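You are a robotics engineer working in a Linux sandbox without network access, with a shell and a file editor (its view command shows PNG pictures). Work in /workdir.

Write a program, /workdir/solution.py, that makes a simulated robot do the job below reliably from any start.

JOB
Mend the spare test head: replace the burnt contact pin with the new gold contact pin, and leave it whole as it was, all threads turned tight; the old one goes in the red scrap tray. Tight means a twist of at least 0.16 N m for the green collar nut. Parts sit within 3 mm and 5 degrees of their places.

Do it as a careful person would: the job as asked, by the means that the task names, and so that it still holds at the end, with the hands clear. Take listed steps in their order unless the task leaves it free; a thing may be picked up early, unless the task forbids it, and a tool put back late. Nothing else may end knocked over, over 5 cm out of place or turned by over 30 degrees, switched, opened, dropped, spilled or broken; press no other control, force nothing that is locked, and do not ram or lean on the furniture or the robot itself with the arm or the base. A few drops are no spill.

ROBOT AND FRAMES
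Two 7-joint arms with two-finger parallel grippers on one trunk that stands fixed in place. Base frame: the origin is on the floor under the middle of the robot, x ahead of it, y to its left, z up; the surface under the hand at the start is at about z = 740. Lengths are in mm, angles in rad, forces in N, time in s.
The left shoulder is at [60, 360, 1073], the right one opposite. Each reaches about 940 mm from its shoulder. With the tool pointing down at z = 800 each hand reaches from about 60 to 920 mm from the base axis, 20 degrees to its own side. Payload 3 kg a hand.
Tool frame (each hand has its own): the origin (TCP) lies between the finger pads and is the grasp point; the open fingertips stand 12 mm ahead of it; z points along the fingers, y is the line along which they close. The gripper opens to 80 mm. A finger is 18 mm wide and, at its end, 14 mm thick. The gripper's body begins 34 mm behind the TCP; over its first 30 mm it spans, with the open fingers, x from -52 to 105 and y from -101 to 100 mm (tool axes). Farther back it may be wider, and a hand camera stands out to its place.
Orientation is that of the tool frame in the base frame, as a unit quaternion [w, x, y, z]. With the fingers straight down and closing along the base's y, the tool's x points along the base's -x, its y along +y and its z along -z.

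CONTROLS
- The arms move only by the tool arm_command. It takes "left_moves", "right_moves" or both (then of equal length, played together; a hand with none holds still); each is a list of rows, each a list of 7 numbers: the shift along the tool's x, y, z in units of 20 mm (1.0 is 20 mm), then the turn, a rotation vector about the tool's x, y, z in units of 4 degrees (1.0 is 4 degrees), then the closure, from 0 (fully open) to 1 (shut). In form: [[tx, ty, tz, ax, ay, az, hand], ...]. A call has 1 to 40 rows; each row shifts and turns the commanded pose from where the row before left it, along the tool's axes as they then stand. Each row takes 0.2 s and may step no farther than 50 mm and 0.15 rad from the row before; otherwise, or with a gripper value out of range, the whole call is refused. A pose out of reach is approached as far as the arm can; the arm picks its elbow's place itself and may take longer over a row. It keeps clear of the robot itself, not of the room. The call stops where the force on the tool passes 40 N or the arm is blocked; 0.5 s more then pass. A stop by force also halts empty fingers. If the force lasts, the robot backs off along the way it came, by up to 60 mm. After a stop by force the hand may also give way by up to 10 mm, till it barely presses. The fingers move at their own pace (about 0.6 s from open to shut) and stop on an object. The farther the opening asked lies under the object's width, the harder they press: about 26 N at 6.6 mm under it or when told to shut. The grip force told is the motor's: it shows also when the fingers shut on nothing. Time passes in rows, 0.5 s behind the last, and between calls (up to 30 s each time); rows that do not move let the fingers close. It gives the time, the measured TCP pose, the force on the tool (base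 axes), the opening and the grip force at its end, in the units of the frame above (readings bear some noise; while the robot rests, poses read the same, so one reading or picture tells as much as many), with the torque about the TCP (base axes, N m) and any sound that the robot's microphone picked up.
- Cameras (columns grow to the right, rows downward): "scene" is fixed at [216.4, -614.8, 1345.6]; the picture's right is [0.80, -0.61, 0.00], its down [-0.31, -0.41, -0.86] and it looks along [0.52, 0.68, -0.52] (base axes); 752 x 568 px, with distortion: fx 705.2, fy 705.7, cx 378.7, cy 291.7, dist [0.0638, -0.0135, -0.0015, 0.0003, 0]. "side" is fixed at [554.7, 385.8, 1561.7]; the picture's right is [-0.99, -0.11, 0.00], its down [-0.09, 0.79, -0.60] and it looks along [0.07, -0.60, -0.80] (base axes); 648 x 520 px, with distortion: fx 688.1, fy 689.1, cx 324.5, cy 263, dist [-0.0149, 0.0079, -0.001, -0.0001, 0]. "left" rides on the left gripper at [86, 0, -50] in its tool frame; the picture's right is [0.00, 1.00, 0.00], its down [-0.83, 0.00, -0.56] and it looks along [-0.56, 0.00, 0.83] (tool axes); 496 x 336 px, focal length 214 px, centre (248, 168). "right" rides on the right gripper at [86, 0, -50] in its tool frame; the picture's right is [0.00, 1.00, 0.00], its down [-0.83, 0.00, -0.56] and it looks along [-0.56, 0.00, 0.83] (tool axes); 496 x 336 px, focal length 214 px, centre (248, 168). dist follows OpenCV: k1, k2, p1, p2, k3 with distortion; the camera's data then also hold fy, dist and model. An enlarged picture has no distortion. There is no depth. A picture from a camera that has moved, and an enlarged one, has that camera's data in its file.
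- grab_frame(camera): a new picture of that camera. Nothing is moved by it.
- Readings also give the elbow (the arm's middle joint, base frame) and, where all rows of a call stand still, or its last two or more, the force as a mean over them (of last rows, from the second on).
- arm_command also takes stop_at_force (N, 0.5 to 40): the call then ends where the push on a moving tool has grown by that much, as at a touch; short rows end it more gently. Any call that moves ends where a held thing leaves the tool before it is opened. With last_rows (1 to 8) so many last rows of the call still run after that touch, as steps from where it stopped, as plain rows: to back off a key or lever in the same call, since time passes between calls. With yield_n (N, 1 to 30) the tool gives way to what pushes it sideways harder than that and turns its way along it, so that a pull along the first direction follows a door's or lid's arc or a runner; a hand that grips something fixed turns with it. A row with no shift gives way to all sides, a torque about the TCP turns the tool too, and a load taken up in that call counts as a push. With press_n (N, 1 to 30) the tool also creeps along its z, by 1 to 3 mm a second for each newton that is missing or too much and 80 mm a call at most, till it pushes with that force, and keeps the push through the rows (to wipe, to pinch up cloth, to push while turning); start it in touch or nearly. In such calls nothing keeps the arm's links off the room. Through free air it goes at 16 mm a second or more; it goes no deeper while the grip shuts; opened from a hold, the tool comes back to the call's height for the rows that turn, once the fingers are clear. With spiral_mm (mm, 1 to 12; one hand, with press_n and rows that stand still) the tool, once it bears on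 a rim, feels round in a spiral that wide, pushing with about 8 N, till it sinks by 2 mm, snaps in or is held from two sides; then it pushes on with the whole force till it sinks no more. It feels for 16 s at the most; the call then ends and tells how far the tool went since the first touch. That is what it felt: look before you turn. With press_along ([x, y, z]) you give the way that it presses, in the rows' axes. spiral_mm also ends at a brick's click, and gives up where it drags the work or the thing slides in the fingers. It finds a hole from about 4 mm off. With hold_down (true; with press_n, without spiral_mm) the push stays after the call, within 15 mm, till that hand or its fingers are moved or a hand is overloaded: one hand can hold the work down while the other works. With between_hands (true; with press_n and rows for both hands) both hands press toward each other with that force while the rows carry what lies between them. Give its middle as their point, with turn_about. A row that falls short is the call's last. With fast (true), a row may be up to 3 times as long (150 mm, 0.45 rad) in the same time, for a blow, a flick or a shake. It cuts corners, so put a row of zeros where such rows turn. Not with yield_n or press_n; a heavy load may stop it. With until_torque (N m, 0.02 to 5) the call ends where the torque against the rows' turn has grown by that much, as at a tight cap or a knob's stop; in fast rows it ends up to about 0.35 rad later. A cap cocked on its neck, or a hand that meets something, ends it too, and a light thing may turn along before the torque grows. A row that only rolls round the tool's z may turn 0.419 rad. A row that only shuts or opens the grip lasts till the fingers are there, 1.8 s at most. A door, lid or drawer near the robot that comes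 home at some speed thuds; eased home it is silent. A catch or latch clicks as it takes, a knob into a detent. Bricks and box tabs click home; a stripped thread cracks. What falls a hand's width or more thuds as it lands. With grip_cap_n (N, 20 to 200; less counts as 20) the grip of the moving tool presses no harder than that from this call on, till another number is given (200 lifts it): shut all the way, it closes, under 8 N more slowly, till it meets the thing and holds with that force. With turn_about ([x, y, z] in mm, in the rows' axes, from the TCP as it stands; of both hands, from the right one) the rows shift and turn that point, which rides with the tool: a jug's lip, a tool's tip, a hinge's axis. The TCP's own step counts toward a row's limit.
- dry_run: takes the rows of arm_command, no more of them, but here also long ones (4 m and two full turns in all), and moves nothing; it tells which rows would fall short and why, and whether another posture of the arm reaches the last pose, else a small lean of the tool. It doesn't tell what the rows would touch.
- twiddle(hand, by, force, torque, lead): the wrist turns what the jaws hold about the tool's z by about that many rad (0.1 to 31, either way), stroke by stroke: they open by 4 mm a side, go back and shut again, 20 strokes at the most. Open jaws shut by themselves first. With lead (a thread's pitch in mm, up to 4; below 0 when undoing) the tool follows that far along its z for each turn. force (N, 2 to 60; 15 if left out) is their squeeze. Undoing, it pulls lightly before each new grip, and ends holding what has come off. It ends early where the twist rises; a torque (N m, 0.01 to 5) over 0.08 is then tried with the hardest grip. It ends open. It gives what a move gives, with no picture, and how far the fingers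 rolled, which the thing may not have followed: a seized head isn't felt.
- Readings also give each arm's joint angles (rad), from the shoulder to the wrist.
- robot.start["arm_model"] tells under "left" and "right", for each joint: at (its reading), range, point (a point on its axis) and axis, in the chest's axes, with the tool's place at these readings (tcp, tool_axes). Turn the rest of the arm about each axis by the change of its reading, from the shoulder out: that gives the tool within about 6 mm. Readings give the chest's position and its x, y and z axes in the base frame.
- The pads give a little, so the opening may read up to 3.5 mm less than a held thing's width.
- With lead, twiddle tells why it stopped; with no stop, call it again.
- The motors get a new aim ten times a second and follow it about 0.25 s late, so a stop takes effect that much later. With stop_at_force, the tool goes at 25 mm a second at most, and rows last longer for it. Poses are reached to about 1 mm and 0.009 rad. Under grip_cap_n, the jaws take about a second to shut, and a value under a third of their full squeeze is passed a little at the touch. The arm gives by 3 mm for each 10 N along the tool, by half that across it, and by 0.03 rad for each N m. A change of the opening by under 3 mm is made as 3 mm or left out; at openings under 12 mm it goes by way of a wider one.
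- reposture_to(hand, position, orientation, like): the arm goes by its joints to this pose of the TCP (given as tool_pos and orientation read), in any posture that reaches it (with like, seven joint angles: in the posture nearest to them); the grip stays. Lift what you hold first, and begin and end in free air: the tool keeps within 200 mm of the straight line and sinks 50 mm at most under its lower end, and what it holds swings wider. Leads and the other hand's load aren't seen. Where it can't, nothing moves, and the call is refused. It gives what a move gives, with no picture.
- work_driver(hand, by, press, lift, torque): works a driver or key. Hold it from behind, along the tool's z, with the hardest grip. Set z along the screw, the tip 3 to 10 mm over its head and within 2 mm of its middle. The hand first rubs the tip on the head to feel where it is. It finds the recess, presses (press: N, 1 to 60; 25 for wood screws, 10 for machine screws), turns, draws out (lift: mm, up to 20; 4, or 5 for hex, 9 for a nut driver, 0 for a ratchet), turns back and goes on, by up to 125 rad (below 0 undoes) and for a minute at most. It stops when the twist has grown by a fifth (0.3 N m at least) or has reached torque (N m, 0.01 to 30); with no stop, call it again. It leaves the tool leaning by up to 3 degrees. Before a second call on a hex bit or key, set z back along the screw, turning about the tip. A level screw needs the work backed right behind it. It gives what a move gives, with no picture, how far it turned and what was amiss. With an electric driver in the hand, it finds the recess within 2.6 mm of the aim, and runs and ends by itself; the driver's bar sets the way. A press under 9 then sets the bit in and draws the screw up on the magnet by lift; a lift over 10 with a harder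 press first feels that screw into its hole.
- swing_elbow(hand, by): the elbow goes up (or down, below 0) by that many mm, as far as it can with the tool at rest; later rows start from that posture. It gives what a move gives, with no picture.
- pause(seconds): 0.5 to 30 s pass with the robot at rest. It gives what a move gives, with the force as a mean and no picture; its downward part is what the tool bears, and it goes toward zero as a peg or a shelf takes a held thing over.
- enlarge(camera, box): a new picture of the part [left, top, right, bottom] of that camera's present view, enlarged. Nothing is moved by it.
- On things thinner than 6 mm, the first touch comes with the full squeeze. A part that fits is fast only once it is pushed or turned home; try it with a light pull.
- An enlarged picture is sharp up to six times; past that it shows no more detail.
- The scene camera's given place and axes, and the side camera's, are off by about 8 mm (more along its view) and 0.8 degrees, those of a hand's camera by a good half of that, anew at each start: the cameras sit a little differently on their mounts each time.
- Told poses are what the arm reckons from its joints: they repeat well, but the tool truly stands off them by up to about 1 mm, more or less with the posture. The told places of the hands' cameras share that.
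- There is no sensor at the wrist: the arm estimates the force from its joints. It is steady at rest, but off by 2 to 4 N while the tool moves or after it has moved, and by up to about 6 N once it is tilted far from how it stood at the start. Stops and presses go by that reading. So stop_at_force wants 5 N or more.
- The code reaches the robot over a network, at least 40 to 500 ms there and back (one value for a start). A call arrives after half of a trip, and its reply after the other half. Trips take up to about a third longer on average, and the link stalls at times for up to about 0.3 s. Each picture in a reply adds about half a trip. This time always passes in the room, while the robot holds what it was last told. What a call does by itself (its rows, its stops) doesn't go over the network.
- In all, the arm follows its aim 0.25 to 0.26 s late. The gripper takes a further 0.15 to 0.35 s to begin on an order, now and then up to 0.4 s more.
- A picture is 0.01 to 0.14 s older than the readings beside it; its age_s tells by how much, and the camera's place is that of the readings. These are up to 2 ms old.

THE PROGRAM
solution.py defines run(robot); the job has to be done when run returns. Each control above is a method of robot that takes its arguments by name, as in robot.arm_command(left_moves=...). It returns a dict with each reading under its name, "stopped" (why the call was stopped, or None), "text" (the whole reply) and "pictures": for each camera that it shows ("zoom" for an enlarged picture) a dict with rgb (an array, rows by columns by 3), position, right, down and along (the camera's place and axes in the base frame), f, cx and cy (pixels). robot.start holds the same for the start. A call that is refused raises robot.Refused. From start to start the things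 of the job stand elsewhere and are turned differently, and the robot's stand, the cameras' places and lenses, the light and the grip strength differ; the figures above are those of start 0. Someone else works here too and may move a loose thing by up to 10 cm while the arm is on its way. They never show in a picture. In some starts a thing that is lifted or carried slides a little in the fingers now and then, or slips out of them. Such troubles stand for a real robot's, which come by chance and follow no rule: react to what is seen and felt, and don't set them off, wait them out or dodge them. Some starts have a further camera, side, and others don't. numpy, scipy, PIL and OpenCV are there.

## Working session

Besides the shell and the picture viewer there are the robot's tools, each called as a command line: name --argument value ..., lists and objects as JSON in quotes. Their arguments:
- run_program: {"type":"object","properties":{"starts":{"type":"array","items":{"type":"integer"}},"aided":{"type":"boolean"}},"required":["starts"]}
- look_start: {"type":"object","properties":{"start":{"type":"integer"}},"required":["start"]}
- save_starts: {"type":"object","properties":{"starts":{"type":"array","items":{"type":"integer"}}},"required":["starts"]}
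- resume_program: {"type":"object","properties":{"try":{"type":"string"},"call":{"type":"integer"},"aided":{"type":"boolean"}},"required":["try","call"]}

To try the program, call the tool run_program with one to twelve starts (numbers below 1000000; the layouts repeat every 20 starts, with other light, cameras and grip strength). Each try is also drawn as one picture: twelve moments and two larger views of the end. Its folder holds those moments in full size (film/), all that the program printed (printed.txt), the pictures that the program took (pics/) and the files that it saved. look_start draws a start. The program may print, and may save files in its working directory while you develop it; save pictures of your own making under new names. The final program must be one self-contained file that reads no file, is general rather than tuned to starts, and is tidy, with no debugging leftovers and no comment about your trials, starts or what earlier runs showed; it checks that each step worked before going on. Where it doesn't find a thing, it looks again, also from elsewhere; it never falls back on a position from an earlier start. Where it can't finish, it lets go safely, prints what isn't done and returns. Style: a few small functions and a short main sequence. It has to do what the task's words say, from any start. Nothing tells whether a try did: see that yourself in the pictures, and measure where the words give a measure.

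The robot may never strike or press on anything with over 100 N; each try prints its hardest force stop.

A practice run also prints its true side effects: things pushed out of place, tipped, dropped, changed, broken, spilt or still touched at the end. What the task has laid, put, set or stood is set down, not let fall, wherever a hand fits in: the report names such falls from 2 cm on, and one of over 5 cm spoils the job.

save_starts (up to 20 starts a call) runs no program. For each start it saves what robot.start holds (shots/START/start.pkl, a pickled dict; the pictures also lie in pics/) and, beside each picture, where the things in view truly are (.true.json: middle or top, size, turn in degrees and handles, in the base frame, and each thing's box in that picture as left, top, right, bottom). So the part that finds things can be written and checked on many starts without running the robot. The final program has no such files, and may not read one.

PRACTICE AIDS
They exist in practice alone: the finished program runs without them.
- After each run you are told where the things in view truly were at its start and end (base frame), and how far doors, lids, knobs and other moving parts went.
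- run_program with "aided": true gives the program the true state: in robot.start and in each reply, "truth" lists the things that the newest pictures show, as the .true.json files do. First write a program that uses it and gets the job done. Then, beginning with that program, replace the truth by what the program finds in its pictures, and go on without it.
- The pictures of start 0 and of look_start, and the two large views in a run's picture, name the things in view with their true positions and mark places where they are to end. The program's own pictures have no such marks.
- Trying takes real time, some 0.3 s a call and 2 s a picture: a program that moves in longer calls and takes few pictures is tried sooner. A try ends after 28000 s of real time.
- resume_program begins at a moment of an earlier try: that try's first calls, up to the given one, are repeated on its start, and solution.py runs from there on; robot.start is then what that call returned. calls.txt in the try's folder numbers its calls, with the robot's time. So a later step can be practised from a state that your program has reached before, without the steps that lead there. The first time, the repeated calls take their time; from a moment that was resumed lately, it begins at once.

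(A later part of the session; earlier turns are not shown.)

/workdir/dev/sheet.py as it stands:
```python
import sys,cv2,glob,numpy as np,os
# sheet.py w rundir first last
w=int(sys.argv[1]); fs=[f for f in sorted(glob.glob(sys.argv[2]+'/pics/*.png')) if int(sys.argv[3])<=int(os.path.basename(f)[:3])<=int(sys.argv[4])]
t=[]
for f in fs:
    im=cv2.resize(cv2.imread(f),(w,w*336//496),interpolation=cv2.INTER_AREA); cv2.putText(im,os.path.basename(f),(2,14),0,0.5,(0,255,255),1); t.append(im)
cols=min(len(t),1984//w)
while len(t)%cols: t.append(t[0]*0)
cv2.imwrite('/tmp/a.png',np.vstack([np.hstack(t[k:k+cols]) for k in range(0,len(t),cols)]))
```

View /workdir/runs/045_start209/film.png

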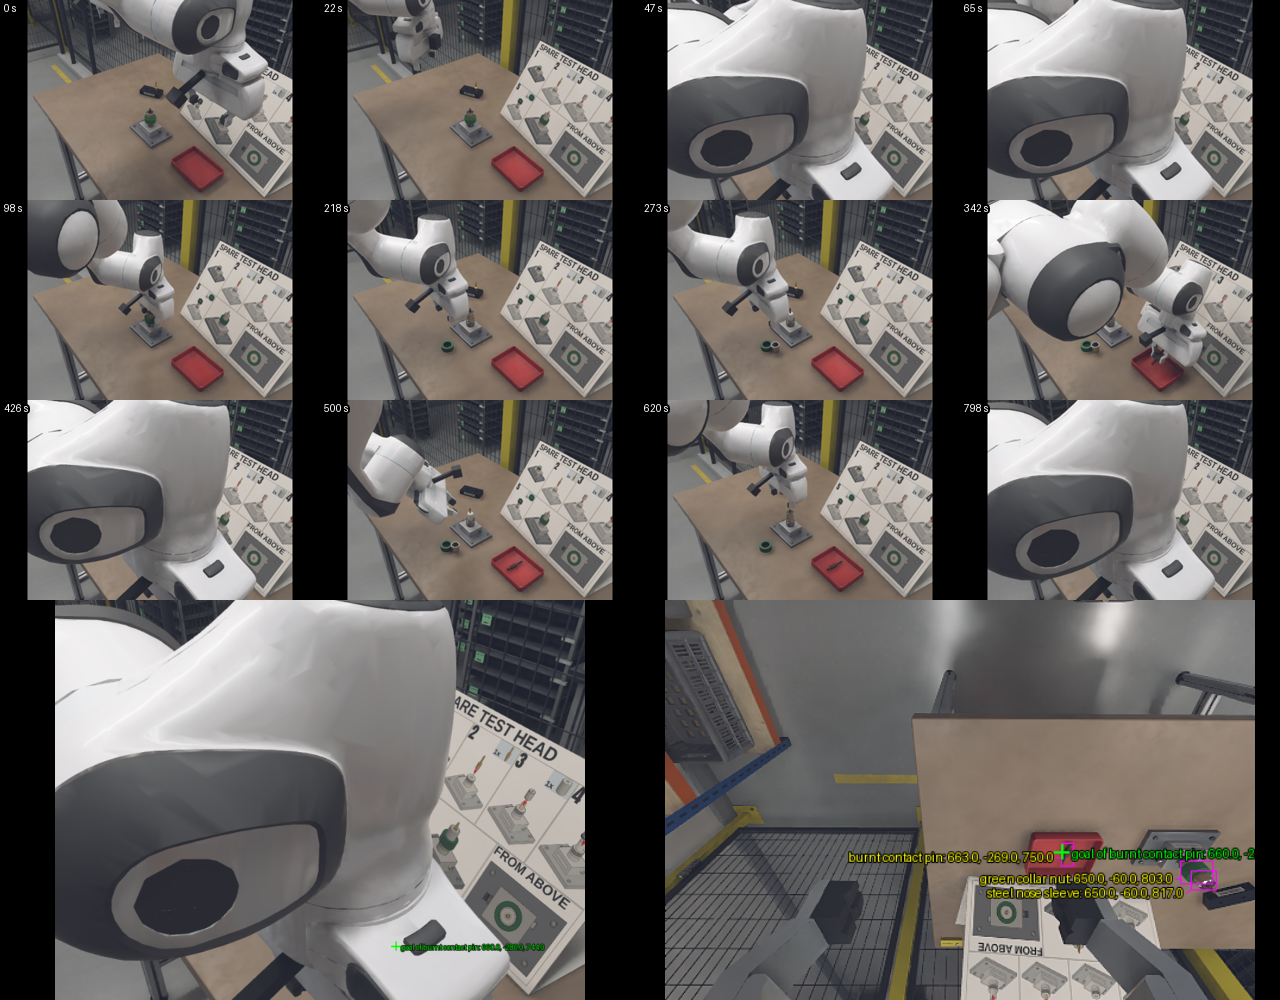

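run_program --starts '[212,213,214,215,216,217,218,219,220,221,222,223]'

```text
start 212: the program ran to its end; ended at 944 s after 367 calls; force stops 0; side effects: none; picture: runs/046_start212/film.png
truly, at the start (base frame, mm): gold contact pin middle [764.0, 148.0, 775.0], turned -61.0 degrees; steel nose sleeve middle [650.0, 40.0, 817.0], turned -90.0 degrees; green collar nut middle [650.0, 40.0, 803.0], turned -90.0 degrees; burnt contact pin middle [650.0, 40.0, 817.0], turned -90.0 degrees; red scrap tray top [660.0, -180.0, 744.0], turned -90.0 degrees; leaflet middle [862.0, -173.0, 873.0], turned -83.0 degrees; red scrap tray middle [660.0, -180.0, 752.0], turned -90.0 degrees; spare pin block middle [753.0, 168.0, 750.0], turned -61.0 degrees
truly, at the end (base frame, mm): gold contact pin middle [650.0, 40.0, 817.0], turned -33.0 degrees; white pin insulator middle [650.0, 40.0, 815.0], turned -38.0 degrees; steel nose sleeve middle [650.0, 40.0, 817.0], turned -89.0 degrees; green collar nut middle [650.0, 40.0, 803.0], turned 73.0 degrees; burnt contact pin middle [664.0, -174.0, 750.0], turned -90.0 degrees; red scrap tray top [660.0, -180.0, 744.0], turned -90.0 degrees
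Trying again: the insulator slipped from the grip.
Trying again: the collar nut slipped from the grip.
The test head is mended.

start 213: the program ran to its end; ended at 637 s after 283 calls; force stops 0; side effects: none; picture: runs/046_start213/film.png
truly, at the start (base frame, mm): gold contact pin middle [646.0, 274.0, 775.0], turned -59.0 degrees; steel nose sleeve middle [550.0, 90.0, 817.0], turned -90.0 degrees; green collar nut middle [550.0, 90.0, 803.0], turned -90.0 degrees; burnt contact pin middle [550.0, 90.0, 817.0], turned -90.0 degrees; red scrap tray top [560.0, -130.0, 744.0], turned -90.0 degrees; red scrap tray middle [560.0, -130.0, 752.0], turned -90.0 degrees; leaflet middle [808.0, -50.0, 873.0], turned -86.0 degrees; spare pin block middle [635.0, 293.0, 750.0], turned -59.0 degrees
truly, at the end (base frame, mm): gold contact pin middle [550.0, 90.0, 817.0], turned -58.0 degrees; white pin insulator middle [550.0, 90.0, 815.0], turned -91.0 degrees; steel nose sleeve middle [550.0, 90.0, 817.0], turned -91.0 degrees; green collar nut middle [550.0, 90.0, 803.0], turned 87.0 degrees; burnt contact pin middle [562.0, -125.0, 750.0], turned -91.0 degrees; red scrap tray top [560.0, -130.0, 744.0], turned -90.0 degrees; spare pin block middle [635.0, 292.0, 750.0], turned -59.0 degrees
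The test head is mended.

start 214: the program ran to its end; ended at 761 s after 335 calls; force stops 0; side effects: none; picture: runs/046_start214/film.png
truly, at the start (base frame, mm): gold contact pin middle [613.0, 285.0, 775.0], turned -104.0 degrees; steel nose sleeve middle [550.0, 90.0, 817.0], turned -90.0 degrees; green collar nut middle [550.0, 90.0, 803.0], turned -90.0 degrees; burnt contact pin middle [550.0, 90.0, 817.0], turned -90.0 degrees; red scrap tray top [560.0, -130.0, 744.0], turned -90.0 degrees; red scrap tray middle [560.0, -130.0, 752.0], turned -90.0 degrees; spare pin block middle [618.0, 306.0, 750.0], turned -104.0 degrees; leaflet middle [776.0, -73.0, 873.0], turned -76.0 degrees
truly, at the end (base frame, mm): gold contact pin middle [550.0, 90.0, 817.0], turned -141.0 degrees; white pin insulator middle [550.0, 90.0, 815.0], turned -91.0 degrees; steel nose sleeve middle [550.0, 90.0, 817.0], turned -31.0 degrees; green collar nut middle [550.0, 90.0, 803.0], turned 74.0 degrees; burnt contact pin middle [563.0, -126.0, 750.0], turned -91.0 degrees; red scrap tray top [560.0, -130.0, 744.0], turned -90.0 degrees; spare pin block middle [618.0, 305.0, 750.0], turned -104.0 degrees
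Trying again: the nose sleeve slipped from the grip.
The test head is mended.

start 215: the program ran to its end; ended at 647 s after 282 calls; force stops 0; side effects: none; picture: runs/046_start215/film.png
truly, at the start (base frame, mm): gold contact pin middle [821.0, 285.0, 775.0], turned -78.0 degrees; steel nose sleeve middle [700.0, 90.0, 817.0], turned -90.0 degrees; green collar nut middle [700.0, 90.0, 803.0], turned -90.0 degrees; burnt contact pin middle [700.0, 90.0, 817.0], turned -90.0 degrees; red scrap tray top [710.0, -130.0, 744.0], turned -90.0 degrees; red scrap tray middle [710.0, -130.0, 752.0], turned -90.0 degrees; spare pin block middle [816.0, 306.0, 750.0], turned -78.0 degrees
truly, at the end (base frame, mm): gold contact pin middle [700.0, 90.0, 817.0], turned -78.0 degrees; white pin insulator middle [700.0, 90.0, 815.0], turned -84.0 degrees; steel nose sleeve middle [700.0, 90.0, 817.0], turned -90.0 degrees; green collar nut middle [700.0, 90.0, 803.0], turned 89.0 degrees; burnt contact pin middle [710.0, -129.0, 750.0], turned -90.0 degrees; red scrap tray top [710.0, -130.0, 744.0], turned -90.0 degrees
The test head is mended.

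start 216: the program ran to its end; ended at 691 s after 276 calls; force stops 0; side effects: none; picture: runs/046_start216/film.png
truly, at the start (base frame, mm): gold contact pin middle [495.0, 47.0, 775.0], turned -118.0 degrees; steel nose sleeve middle [600.0, -60.0, 817.0], turned -90.0 degrees; green collar nut middle [600.0, -60.0, 803.0], turned -90.0 degrees; burnt contact pin middle [600.0, -60.0, 817.0], turned -90.0 degrees; red scrap tray top [610.0, -280.0, 744.0], turned -90.0 degrees; spare pin block middle [506.0, 66.0, 750.0], turned -118.0 degrees; leaflet middle [774.0, -305.0, 873.0], turned -89.0 degrees; red scrap tray middle [610.0, -280.0, 752.0], turned -90.0 degrees
truly, at the end (base frame, mm): gold contact pin middle [600.0, -60.0, 817.0], turned -124.0 degrees; white pin insulator middle [600.0, -60.0, 815.0], turned -86.0 degrees; steel nose sleeve middle [600.0, -60.0, 817.0], turned -90.0 degrees; green collar nut middle [600.0, -60.0, 803.0], turned 89.0 degrees; burnt contact pin middle [612.0, -280.0, 750.0], turned -93.0 degrees; red scrap tray top [610.0, -280.0, 744.0], turned -90.0 degrees; red scrap tray middle [610.0, -280.0, 752.0], turned -90.0 degrees
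The test head is mended.

start 217: the program ran to its end; ended at 624 s after 276 calls; force stops 0; side effects: none; picture: runs/046_start217/film.png
truly, at the start (base frame, mm): gold contact pin middle [538.0, 158.0, 775.0], turned -96.0 degrees; steel nose sleeve middle [550.0, -10.0, 817.0], turned -90.0 degrees; green collar nut middle [550.0, -10.0, 803.0], turned -90.0 degrees; burnt contact pin middle [550.0, -10.0, 817.0], turned -90.0 degrees; red scrap tray top [560.0, -230.0, 744.0], turned -90.0 degrees; red scrap tray middle [560.0, -230.0, 752.0], turned -90.0 degrees; spare pin block middle [541.0, 179.0, 750.0], turned -96.0 degrees; leaflet middle [818.0, -195.0, 873.0], turned -87.0 degrees
truly, at the end (base frame, mm): gold contact pin middle [550.0, -10.0, 817.0], turned -96.0 degrees; white pin insulator middle [550.0, -10.0, 815.0], turned -89.0 degrees; steel nose sleeve middle [550.0, -10.0, 817.0], turned -90.0 degrees; green collar nut middle [550.0, -10.0, 803.0], turned 87.0 degrees; burnt contact pin middle [559.0, -231.0, 750.0], turned -90.0 degrees; red scrap tray top [560.0, -230.0, 744.0], turned -90.0 degrees; red scrap tray middle [560.0, -230.0, 752.0], turned -90.0 degrees
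The test head is mended.

start 218: the program ran to its end; ended at 716 s after 273 calls; force stops 0; side effects: none; picture: runs/046_start218/film.png
truly, at the start (base frame, mm): gold contact pin middle [487.0, 191.0, 775.0], turned -130.0 degrees; steel nose sleeve middle [600.0, 140.0, 817.0], turned -90.0 degrees; green collar nut middle [600.0, 140.0, 803.0], turned -90.0 degrees; burnt contact pin middle [600.0, 140.0, 817.0], turned -90.0 degrees; red scrap tray top [610.0, -80.0, 744.0], turned -90.0 degrees; leaflet middle [779.0, -127.0, 873.0], turned -91.0 degrees; spare pin block middle [501.0, 208.0, 750.0], turned -130.0 degrees; red scrap tray middle [610.0, -80.0, 752.0], turned -90.0 degrees
truly, at the end (base frame, mm): gold contact pin middle [600.0, 140.0, 817.0], turned -129.0 degrees; white pin insulator middle [600.0, 140.0, 815.0], turned -90.0 degrees; steel nose sleeve middle [600.0, 140.0, 817.0], turned -90.0 degrees; green collar nut middle [600.0, 140.0, 803.0], turned 43.0 degrees; burnt contact pin middle [610.0, -80.0, 750.0], turned -90.0 degrees; red scrap tray top [610.0, -80.0, 744.0], turned -90.0 degrees; spare pin block middle [501.0, 208.0, 750.0], turned -130.0 degrees
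The test head is mended.

start 219: the program ran to its end; ended at 694 s after 284 calls; force stops 0; side effects: none; picture: runs/046_start219/film.png
truly, at the start (base frame, mm): gold contact pin middle [659.0, 183.0, 775.0], turned -113.0 degrees; steel nose sleeve middle [650.0, -10.0, 817.0], turned -90.0 degrees; green collar nut middle [650.0, -10.0, 803.0], turned -90.0 degrees; burnt contact pin middle [650.0, -10.0, 817.0], turned -90.0 degrees; red scrap tray top [660.0, -230.0, 744.0], turned -90.0 degrees; red scrap tray middle [660.0, -230.0, 752.0], turned -90.0 degrees; spare pin block middle [668.0, 204.0, 750.0], turned -113.0 degrees; leaflet middle [863.0, -182.0, 873.0], turned -86.0 degrees
truly, at the end (base frame, mm): gold contact pin middle [650.0, -10.0, 817.0], turned -113.0 degrees; white pin insulator middle [650.0, -10.0, 815.0], turned -86.0 degrees; steel nose sleeve middle [650.0, -10.0, 817.0], turned -91.0 degrees; green collar nut middle [650.0, -10.0, 803.0], turned 174.0 degrees; burnt contact pin middle [666.0, -231.0, 750.0], turned -90.0 degrees; red scrap tray top [660.0, -230.0, 744.0], turned -90.0 degrees
Trying again: the collar nut slipped from the grip.
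The test head is mended.

start 220: the program ran to its end; ended at 609 s after 273 calls; force stops 0; side effects: none; picture: runs/046_start220/film.png
truly, at the start (base frame, mm): gold contact pin middle [613.0, 59.0, 775.0], turned -109.0 degrees; steel nose sleeve middle [700.0, -10.0, 817.0], turned -90.0 degrees; green collar nut middle [700.0, -10.0, 803.0], turned -90.0 degrees; burnt contact pin middle [700.0, -10.0, 817.0], turned -90.0 degrees; red scrap tray top [710.0, -230.0, 744.0], turned -90.0 degrees; red scrap tray middle [710.0, -230.0, 752.0], turned -90.0 degrees; spare pin block middle [620.0, 80.0, 750.0], turned -109.0 degrees; leaflet middle [940.0, -203.0, 873.0], turned -102.0 degrees
truly, at the end (base frame, mm): gold contact pin middle [700.0, -10.0, 817.0], turned -108.0 degrees; white pin insulator middle [700.0, -10.0, 815.0], turned -88.0 degrees; steel nose sleeve middle [700.0, -10.0, 817.0], turned -90.0 degrees; green collar nut middle [700.0, -10.0, 803.0], turned 104.0 degrees; burnt contact pin middle [710.0, -225.0, 750.0], turned -91.0 degrees; red scrap tray top [710.0, -230.0, 744.0], turned -90.0 degrees
The test head is mended.

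start 221: the program ran to its end; ended at 1275 s after 519 calls; force stops 0; side effects: probe collar on the floor; picture: runs/046_start221/film.png
truly, at the start (base frame, mm): gold contact pin middle [687.0, 71.0, 775.0], turned -98.0 degrees; steel nose sleeve middle [650.0, -60.0, 817.0], turned -90.0 degrees; green collar nut middle [650.0, -60.0, 803.0], turned -90.0 degrees; burnt contact pin middle [650.0, -60.0, 817.0], turned -90.0 degrees; red scrap tray top [660.0, -280.0, 744.0], turned -90.0 degrees; red scrap tray middle [660.0, -280.0, 752.0], turned -90.0 degrees; spare pin block middle [690.0, 93.0, 750.0], turned -98.0 degrees; leaflet middle [871.0, -329.0, 873.0], turned -97.0 degrees
truly, at the end (base frame, mm): gold contact pin middle [650.0, -60.0, 817.0], turned -98.0 degrees; white pin insulator middle [649.0, -60.0, 815.0], turned -89.0 degrees; steel nose sleeve middle [650.0, -60.0, 817.0], turned -90.0 degrees; green collar nut middle [-1136.0, -1011.0, 19.0], turned -143.0 degrees; burnt contact pin middle [656.0, -283.0, 750.0], turned 90.0 degrees; red scrap tray top [660.0, -280.0, 744.0], turned -90.0 degrees
Trying again: the burnt pin slipped from the grip.
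Trying again: the burnt pin slipped from the grip.
Trying again: the burnt pin slipped from the grip.
Trying again: the collar nut slipped from the grip.
Trying again: the collar nut slipped from the grip.
Stopped: the collar nut was not found. Not done: tighten the collar nut.

start 222: the program ran to its end; ended at 1095 s after 443 calls; force stops 0; side effects: none; picture: runs/046_start222/film.png
truly, at the start (base frame, mm): gold contact pin middle [661.0, 107.0, 775.0], turned -129.0 degrees; steel nose sleeve middle [600.0, -10.0, 817.0], turned -90.0 degrees; green collar nut middle [600.0, -10.0, 803.0], turned -90.0 degrees; burnt contact pin middle [600.0, -10.0, 817.0], turned -90.0 degrees; red scrap tray top [610.0, -230.0, 744.0], turned -90.0 degrees; red scrap tray middle [610.0, -230.0, 752.0], turned -90.0 degrees; spare pin block middle [675.0, 124.0, 750.0], turned -129.0 degrees; leaflet middle [831.0, -282.0, 873.0], turned -93.0 degrees
truly, at the end (base frame, mm): gold contact pin middle [600.0, -10.0, 817.0], turned -128.0 degrees; white pin insulator middle [600.0, -10.0, 815.0], turned -91.0 degrees; steel nose sleeve middle [600.0, -10.0, 817.0], turned -74.0 degrees; green collar nut middle [600.0, -10.0, 803.0], turned 26.0 degrees; burnt contact pin middle [615.0, -227.0, 750.0], turned -90.0 degrees; red scrap tray top [610.0, -230.0, 744.0], turned -90.0 degrees
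Trying again: the nose sleeve slipped from the grip.
Trying again: the nose sleeve slipped from the grip.
Trying again: the collar nut slipped from the grip.
The test head is mended.

start 223: the program ran to its end; ended at 692 s after 276 calls; force stops 0; side effects: none; picture: runs/046_start223/film.png
truly, at the start (base frame, mm): gold contact pin middle [516.0, 255.0, 775.0], turned -83.0 degrees; steel nose sleeve middle [550.0, 40.0, 817.0], turned -90.0 degrees; green collar nut middle [550.0, 40.0, 803.0], turned -90.0 degrees; burnt contact pin middle [550.0, 40.0, 817.0], turned -90.0 degrees; red scrap tray top [560.0, -180.0, 744.0], turned -90.0 degrees; spare pin block middle [513.0, 277.0, 750.0], turned -83.0 degrees; leaflet middle [773.0, -111.0, 873.0], turned -85.0 degrees; red scrap tray middle [560.0, -180.0, 752.0], turned -90.0 degrees
truly, at the end (base frame, mm): gold contact pin middle [550.0, 40.0, 817.0], turned -83.0 degrees; white pin insulator middle [550.0, 40.0, 815.0], turned -91.0 degrees; steel nose sleeve middle [550.0, 40.0, 817.0], turned -90.0 degrees; green collar nut middle [550.0, 40.0, 803.0], turned 93.0 degrees; burnt contact pin middle [564.0, -180.0, 750.0], turned -90.0 degrees; red scrap tray top [560.0, -180.0, 744.0], turned -90.0 degrees; spare pin block middle [513.0, 277.0, 750.0], turned -83.0 degrees
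The test head is mended.
```

```bash
cd /workdir; ls runs/046_start221/pics/*.png | xargs -n1 basename | sed 's/.png//' | tr '\n' ' '; echo; awk '{printf "%s:%s:%s ", $1,$2,substr($4,1,3)}' runs/046_start221/calls.txt | cut -c1400-6000
```

```text
000_left 000_right 000_scene 000_side 004_right 005_zoom 007_zoom 009_zoom 012_zoom 016_zoom 018_zoom 021_right 023_right 026_right 030_left 031_zoom 033_zoom 035_zoom 038_zoom 041_zoom 044_zoom 046_left 049_left 051_left 054_left 056_left 059_left 061_zoom 064_zoom 066_zoom 070_zoom 071_right 076_zoom 092_zoom 100_zoom 101_right 103_zoom 104_right 108_zoom 117_zoom 125_zoom 126_right 128_zoom 129_right 134_zoom 143_zoom 152_zoom 153_left 156_zoom 157_right 161_zoom 172_right 175_right 177_right 179_zoom 181_zoom 183_zoom 186_right 190_zoom 201_right 203_right 205_right 207_zoom 209_zoom 212_zoom 214_right 218_zoom 233_right 236_right 238_right 240_zoom 242_zoom 244_zoom 246_right 250_zoom 260_right 262_right 264_right 266_zoom 269_zoom 271_zoom 273_right 277_zoom 286_zoom 293_zoom 294_right 297_zoom 298_left 302_zoom 311_zoom 320_zoom 321_right 325_zoom 326_left 330_zoom 338_zoom 351_zoom 352_right 354_zoom 355_right 359_zoom 368_zoom 379_zoom 380_right 382_zoom 383_right 387_zoom 399_right 401_right 403_right 405_zoom 407_zoom 409_zoom 411_right 416_zoom 426_right 428_right 430_right 433_zoom 435_zoom 438_zoom 441_zoom 443_zoom 445_zoom 448_zoom 450_zoom 452_zoom 454_zoom 456_zoom 458_zoom 461_zoom 463_zoom 465_zoom 468_zoom 470_zoom 472_zoom 474_left 476_left 478_left 481_zoom 483_zoom 485_zoom 488_zoom 490_zoom 492_zoom 495_zoom 497_zoom 499_zoom 502_zoom 504_zoom 506_zoom 510_zoom 512_zoom 514_zoom 516_zoom 518_zoom 520_zoom 522_right 524_right 526_right 530_zoom 532_zoom 534_zoom 537_zoom 539_zoom 541_zoom 543_zoom 545_zoom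 548_zoom 550_zoom 552_zoom 554_zoom 556_zoom 558_zoom 560_zoom 562_zoom 564_zoom 567_zoom 
275.4:arm 114:279.7:arm 115:281.9:arm 116:283.2:arm 117:283.3:dry 118:285.4:arm 119:290.2:arm 120:290.4:enl 121:291.5:arm 122:294.8:arm 123:298.2:arm 124:299.4:arm 125:303.6:arm 126:307.3:arm 127:310.7:arm 128:310.9:enl 129:311.1:gra 130:314.7:arm 131:318.3:arm 132:318.4:enl 133:318.8:gra 134:320.0:dry 135:321.8:arm 136:323.2:arm 137:323.4:enl 138:325.2:arm 139:329.4:arm 140:331.6:arm 141:332.9:arm 142:333.1:dry 143:334.5:arm 144:336.6:arm 145:339.6:arm 146:342.1:arm 147:342.2:gra 148:346.2:arm 149:346.3:gra 150:348.9:arm 151:349.0:gra 152:351.7:arm 153:351.9:enl 154:355.8:arm 155:355.9:enl 156:358.4:arm 157:358.6:enl 158:374.6:arm 159:374.7:gra 160:375.5:dry 161:377.3:arm 162:379.2:arm 163:379.3:enl 164:381.3:arm 165:385.6:arm 166:387.8:arm 167:389.3:arm 168:389.4:dry 169:391.1:arm 170:396.2:arm 171:399.9:arm 172:402.3:arm 173:402.4:gra 174:406.4:arm 175:406.5:gra 176:409.1:arm 177:409.2:gra 178:412.0:arm 179:412.1:enl 180:416.0:arm 181:416.1:enl 182:418.7:arm 183:418.8:enl 184:428.1:arm 185:428.2:gra 186:428.9:dry 187:430.0:arm 188:431.8:arm 189:431.9:enl 190:433.7:arm 191:437.9:arm 192:440.2:arm 193:441.4:arm 194:441.6:dry 195:443.2:arm 196:446.5:arm 197:447.5:arm 198:451.0:arm 199:453.9:arm 200:455.1:arm 201:459.4:arm 202:461.8:arm 203:462.0:gra 204:466.0:arm 205:466.1:gra 206:468.6:arm 207:468.8:gra 208:471.5:arm 209:471.7:enl 210:475.6:arm 211:475.7:enl 212:478.2:arm 213:478.4:enl 214:485.8:arm 215:486.0:gra 216:486.4:dry 217:487.4:arm 218:489.3:arm 219:489.4:enl 220:491.2:arm 221:495.4:arm 222:497.7:arm 223:498.7:arm 224:498.9:dry 225:500.3:arm 226:503.8:arm 227:506.2:arm 228:506.4:gra 229:510.3:arm 230:510.5:gra 231:513.0:arm 232:513.1:gra 233:515.8:arm 234:515.9:enl 235:519.8:arm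 236:520.0:enl 237:522.5:arm 238:522.6:enl 239:529.4:arm 240:529.6:gra 241:529.9:dry 242:530.9:arm 243:532.8:arm 244:532.9:enl 245:534.7:arm 246:538.9:arm 247:541.0:arm 248:542.2:arm 249:542.4:dry 250:544.0:arm 251:551.1:arm 252:551.2:enl 253:552.4:arm 254:555.4:arm 255:558.4:arm 256:559.6:arm 257:563.9:arm 258:565.4:arm 259:565.5:enl 260:565.8:gra 261:568.6:arm 262:572.2:arm 263:572.3:enl 264:572.6:gra 265:573.4:dry 266:574.4:arm 267:576.1:arm 268:576.2:enl 269:578.0:arm 270:582.2:arm 271:584.5:arm 272:585.7:arm 273:585.8:dry 274:587.3:arm 275:591.6:arm 276:591.8:enl 277:592.9:arm 278:594.4:arm 279:596.6:arm 280:599.5:arm 281:600.7:arm 282:603.5:arm 283:607.6:arm 284:611.0:arm 285:611.2:enl 286:611.4:gra 287:615.0:arm 288:618.6:arm 289:618.7:enl 290:619.0:gra 291:619.5:dry 292:620.6:arm 293:622.4:arm 294:622.6:enl 295:624.4:arm 296:628.6:arm 297:630.8:arm 298:632.1:arm 299:632.2:dry 300:633.9:arm 301:638.7:arm 302:638.9:enl 303:640.0:arm 304:641.3:arm 305:642.7:arm 306:644.2:arm 307:645.8:arm 308:648.0:arm 309:650.9:arm 310:652.5:arm 311:655.2:arm 312:659.4:arm 313:662.9:arm 314:663.0:enl 315:663.2:gra 316:665.0:arm 317:665.1:enl 318:665.4:gra 319:666.0:dry 320:667.0:arm 321:668.8:arm 322:669.0:enl 323:671.0:arm 324:675.2:arm 325:677.5:arm 326:678.9:arm 327:679.1:dry 328:680.7:arm 329:686.0:arm 330:686.1:enl 331:687.3:arm 332:688.7:arm 333:690.2:arm 334:691.6:arm 335:693.2:arm 336:695.5:arm 337:698.3:arm 338:700.0:arm 339:702.6:arm 340:703.7:arm 341:703.8:enl 342:704.1:gra 343:705.7:arm 344:705.9:enl 345:706.1:gra 346:706.6:dry 347:707.7:arm 348:709.5:arm 349:709.6:enl 350:711.7:arm 351:715.9:arm 352:718.0:arm 353:719.5:arm 354:719.6:dry 355:721.3:arm 356:726.5:arm 357:727.7:arm 358:731.8:arm 359:734.2:arm 360:734.4:gra 361:738.4:arm 362:738.5:gra 363:741.1:arm 364:741.2:gra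 365:744.0:arm 366:744.1:enl 367:748.0:arm 368:748.2:enl 369:750.7:arm 370:750.8:enl 371:763.1:arm 372:763.2:gra 373:763.7:dry 374:764.7:arm 375:766.6:arm 376:766.7:enl 377:768.5:arm 378:772.8:arm 379:775.0:arm 380:776.8:arm 381:776.9:dry 382:778.6:arm 383:780.7:arm 384:783.4:arm 385:786.0:arm 386:786.1:gra 387:790.0:arm 388:790.2:gra 389:792.8:arm 390:792.9:gra 391:796.4:arm 392:799.6:arm 393:799.8:enl 394:803.7:arm 395:803.8:enl 396:806.4:arm 397:806.5:enl 398:820.9:arm 399:824.7:arm 400:824.9:enl 401:828.8:arm 402:828.9:enl 403:831.4:arm 404:831.6:enl 405:857.5:arm 406:857.6:enl 407:861.7:arm 408:861.8:enl 409:864.4:arm 410:864.5:enl 411:889.3:arm 412:889.4:enl 413:893.4:arm 414:893.5:enl 415:896.0:arm 416:896.1:enl 417:906.5:arm 418:906.6:enl 419:910.5:arm 420:910.7:enl 421:913.2:arm 422:913.3:enl 423:923.1:arm 424:926.1:arm 425:926.3:enl 426:930.2:arm 427:930.3:enl 428:932.8:arm 429:933.0:enl 430:947.2:arm 431:947.3:gra 432:951.3:arm 433:951.4:gra 434:954.0:arm 435:954.1:gra 436:957.0:arm 437:957.2:enl 438:961.1:arm 439:961.2:enl 440:963.7:arm 441:963.9:enl
```

View /workdir/runs/046_start221/film.png

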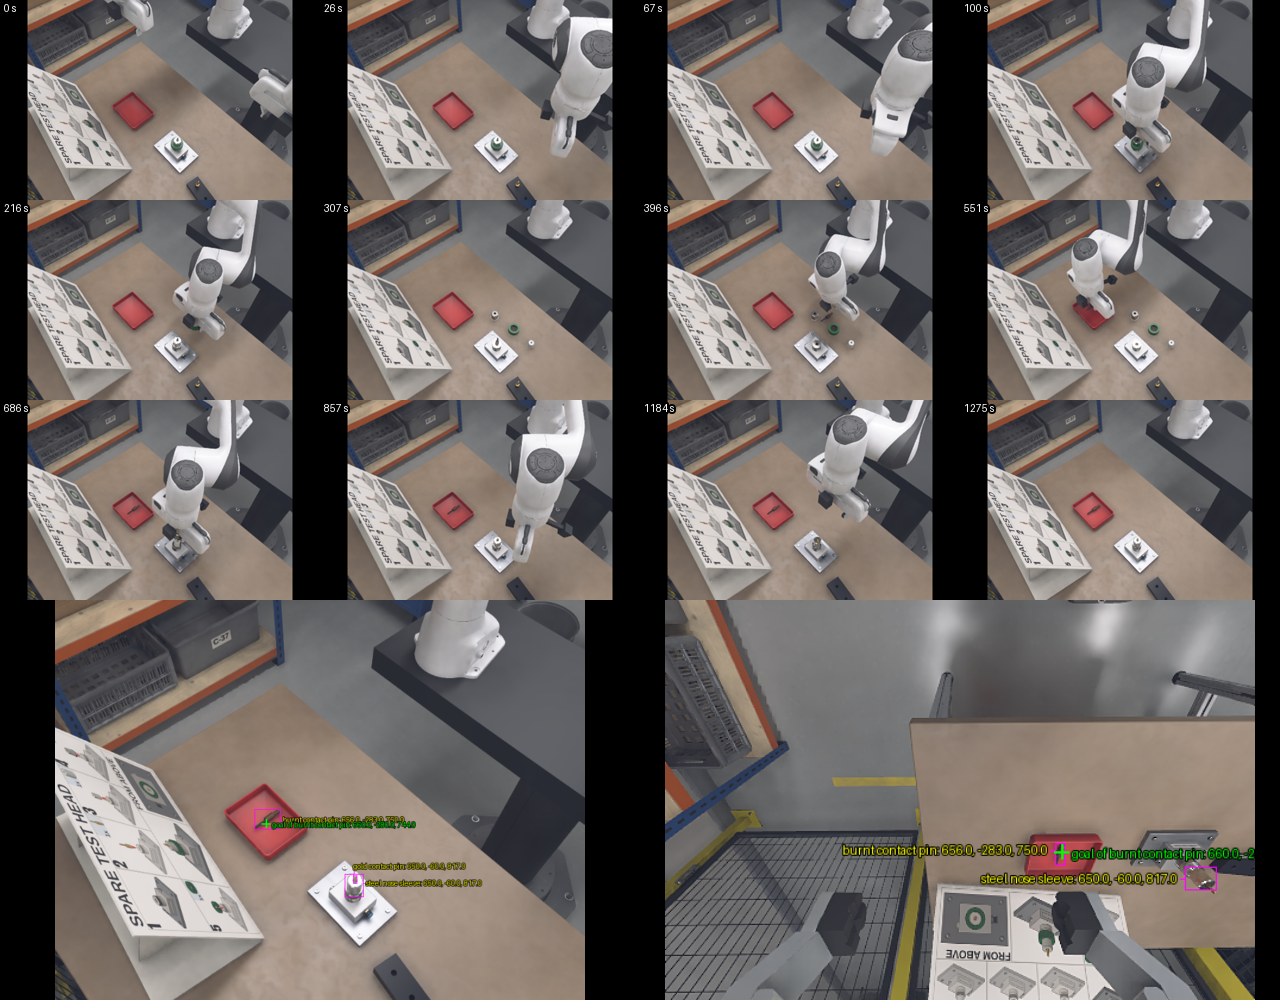

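```bash
cd /workdir && python dev/sheet.py 330 runs/046_start221 156 293 && cp /tmp/a.png /tmp/b.png && python dev/sheet.py 490 runs/046_start221 379 430
```

```text
(no output)
```

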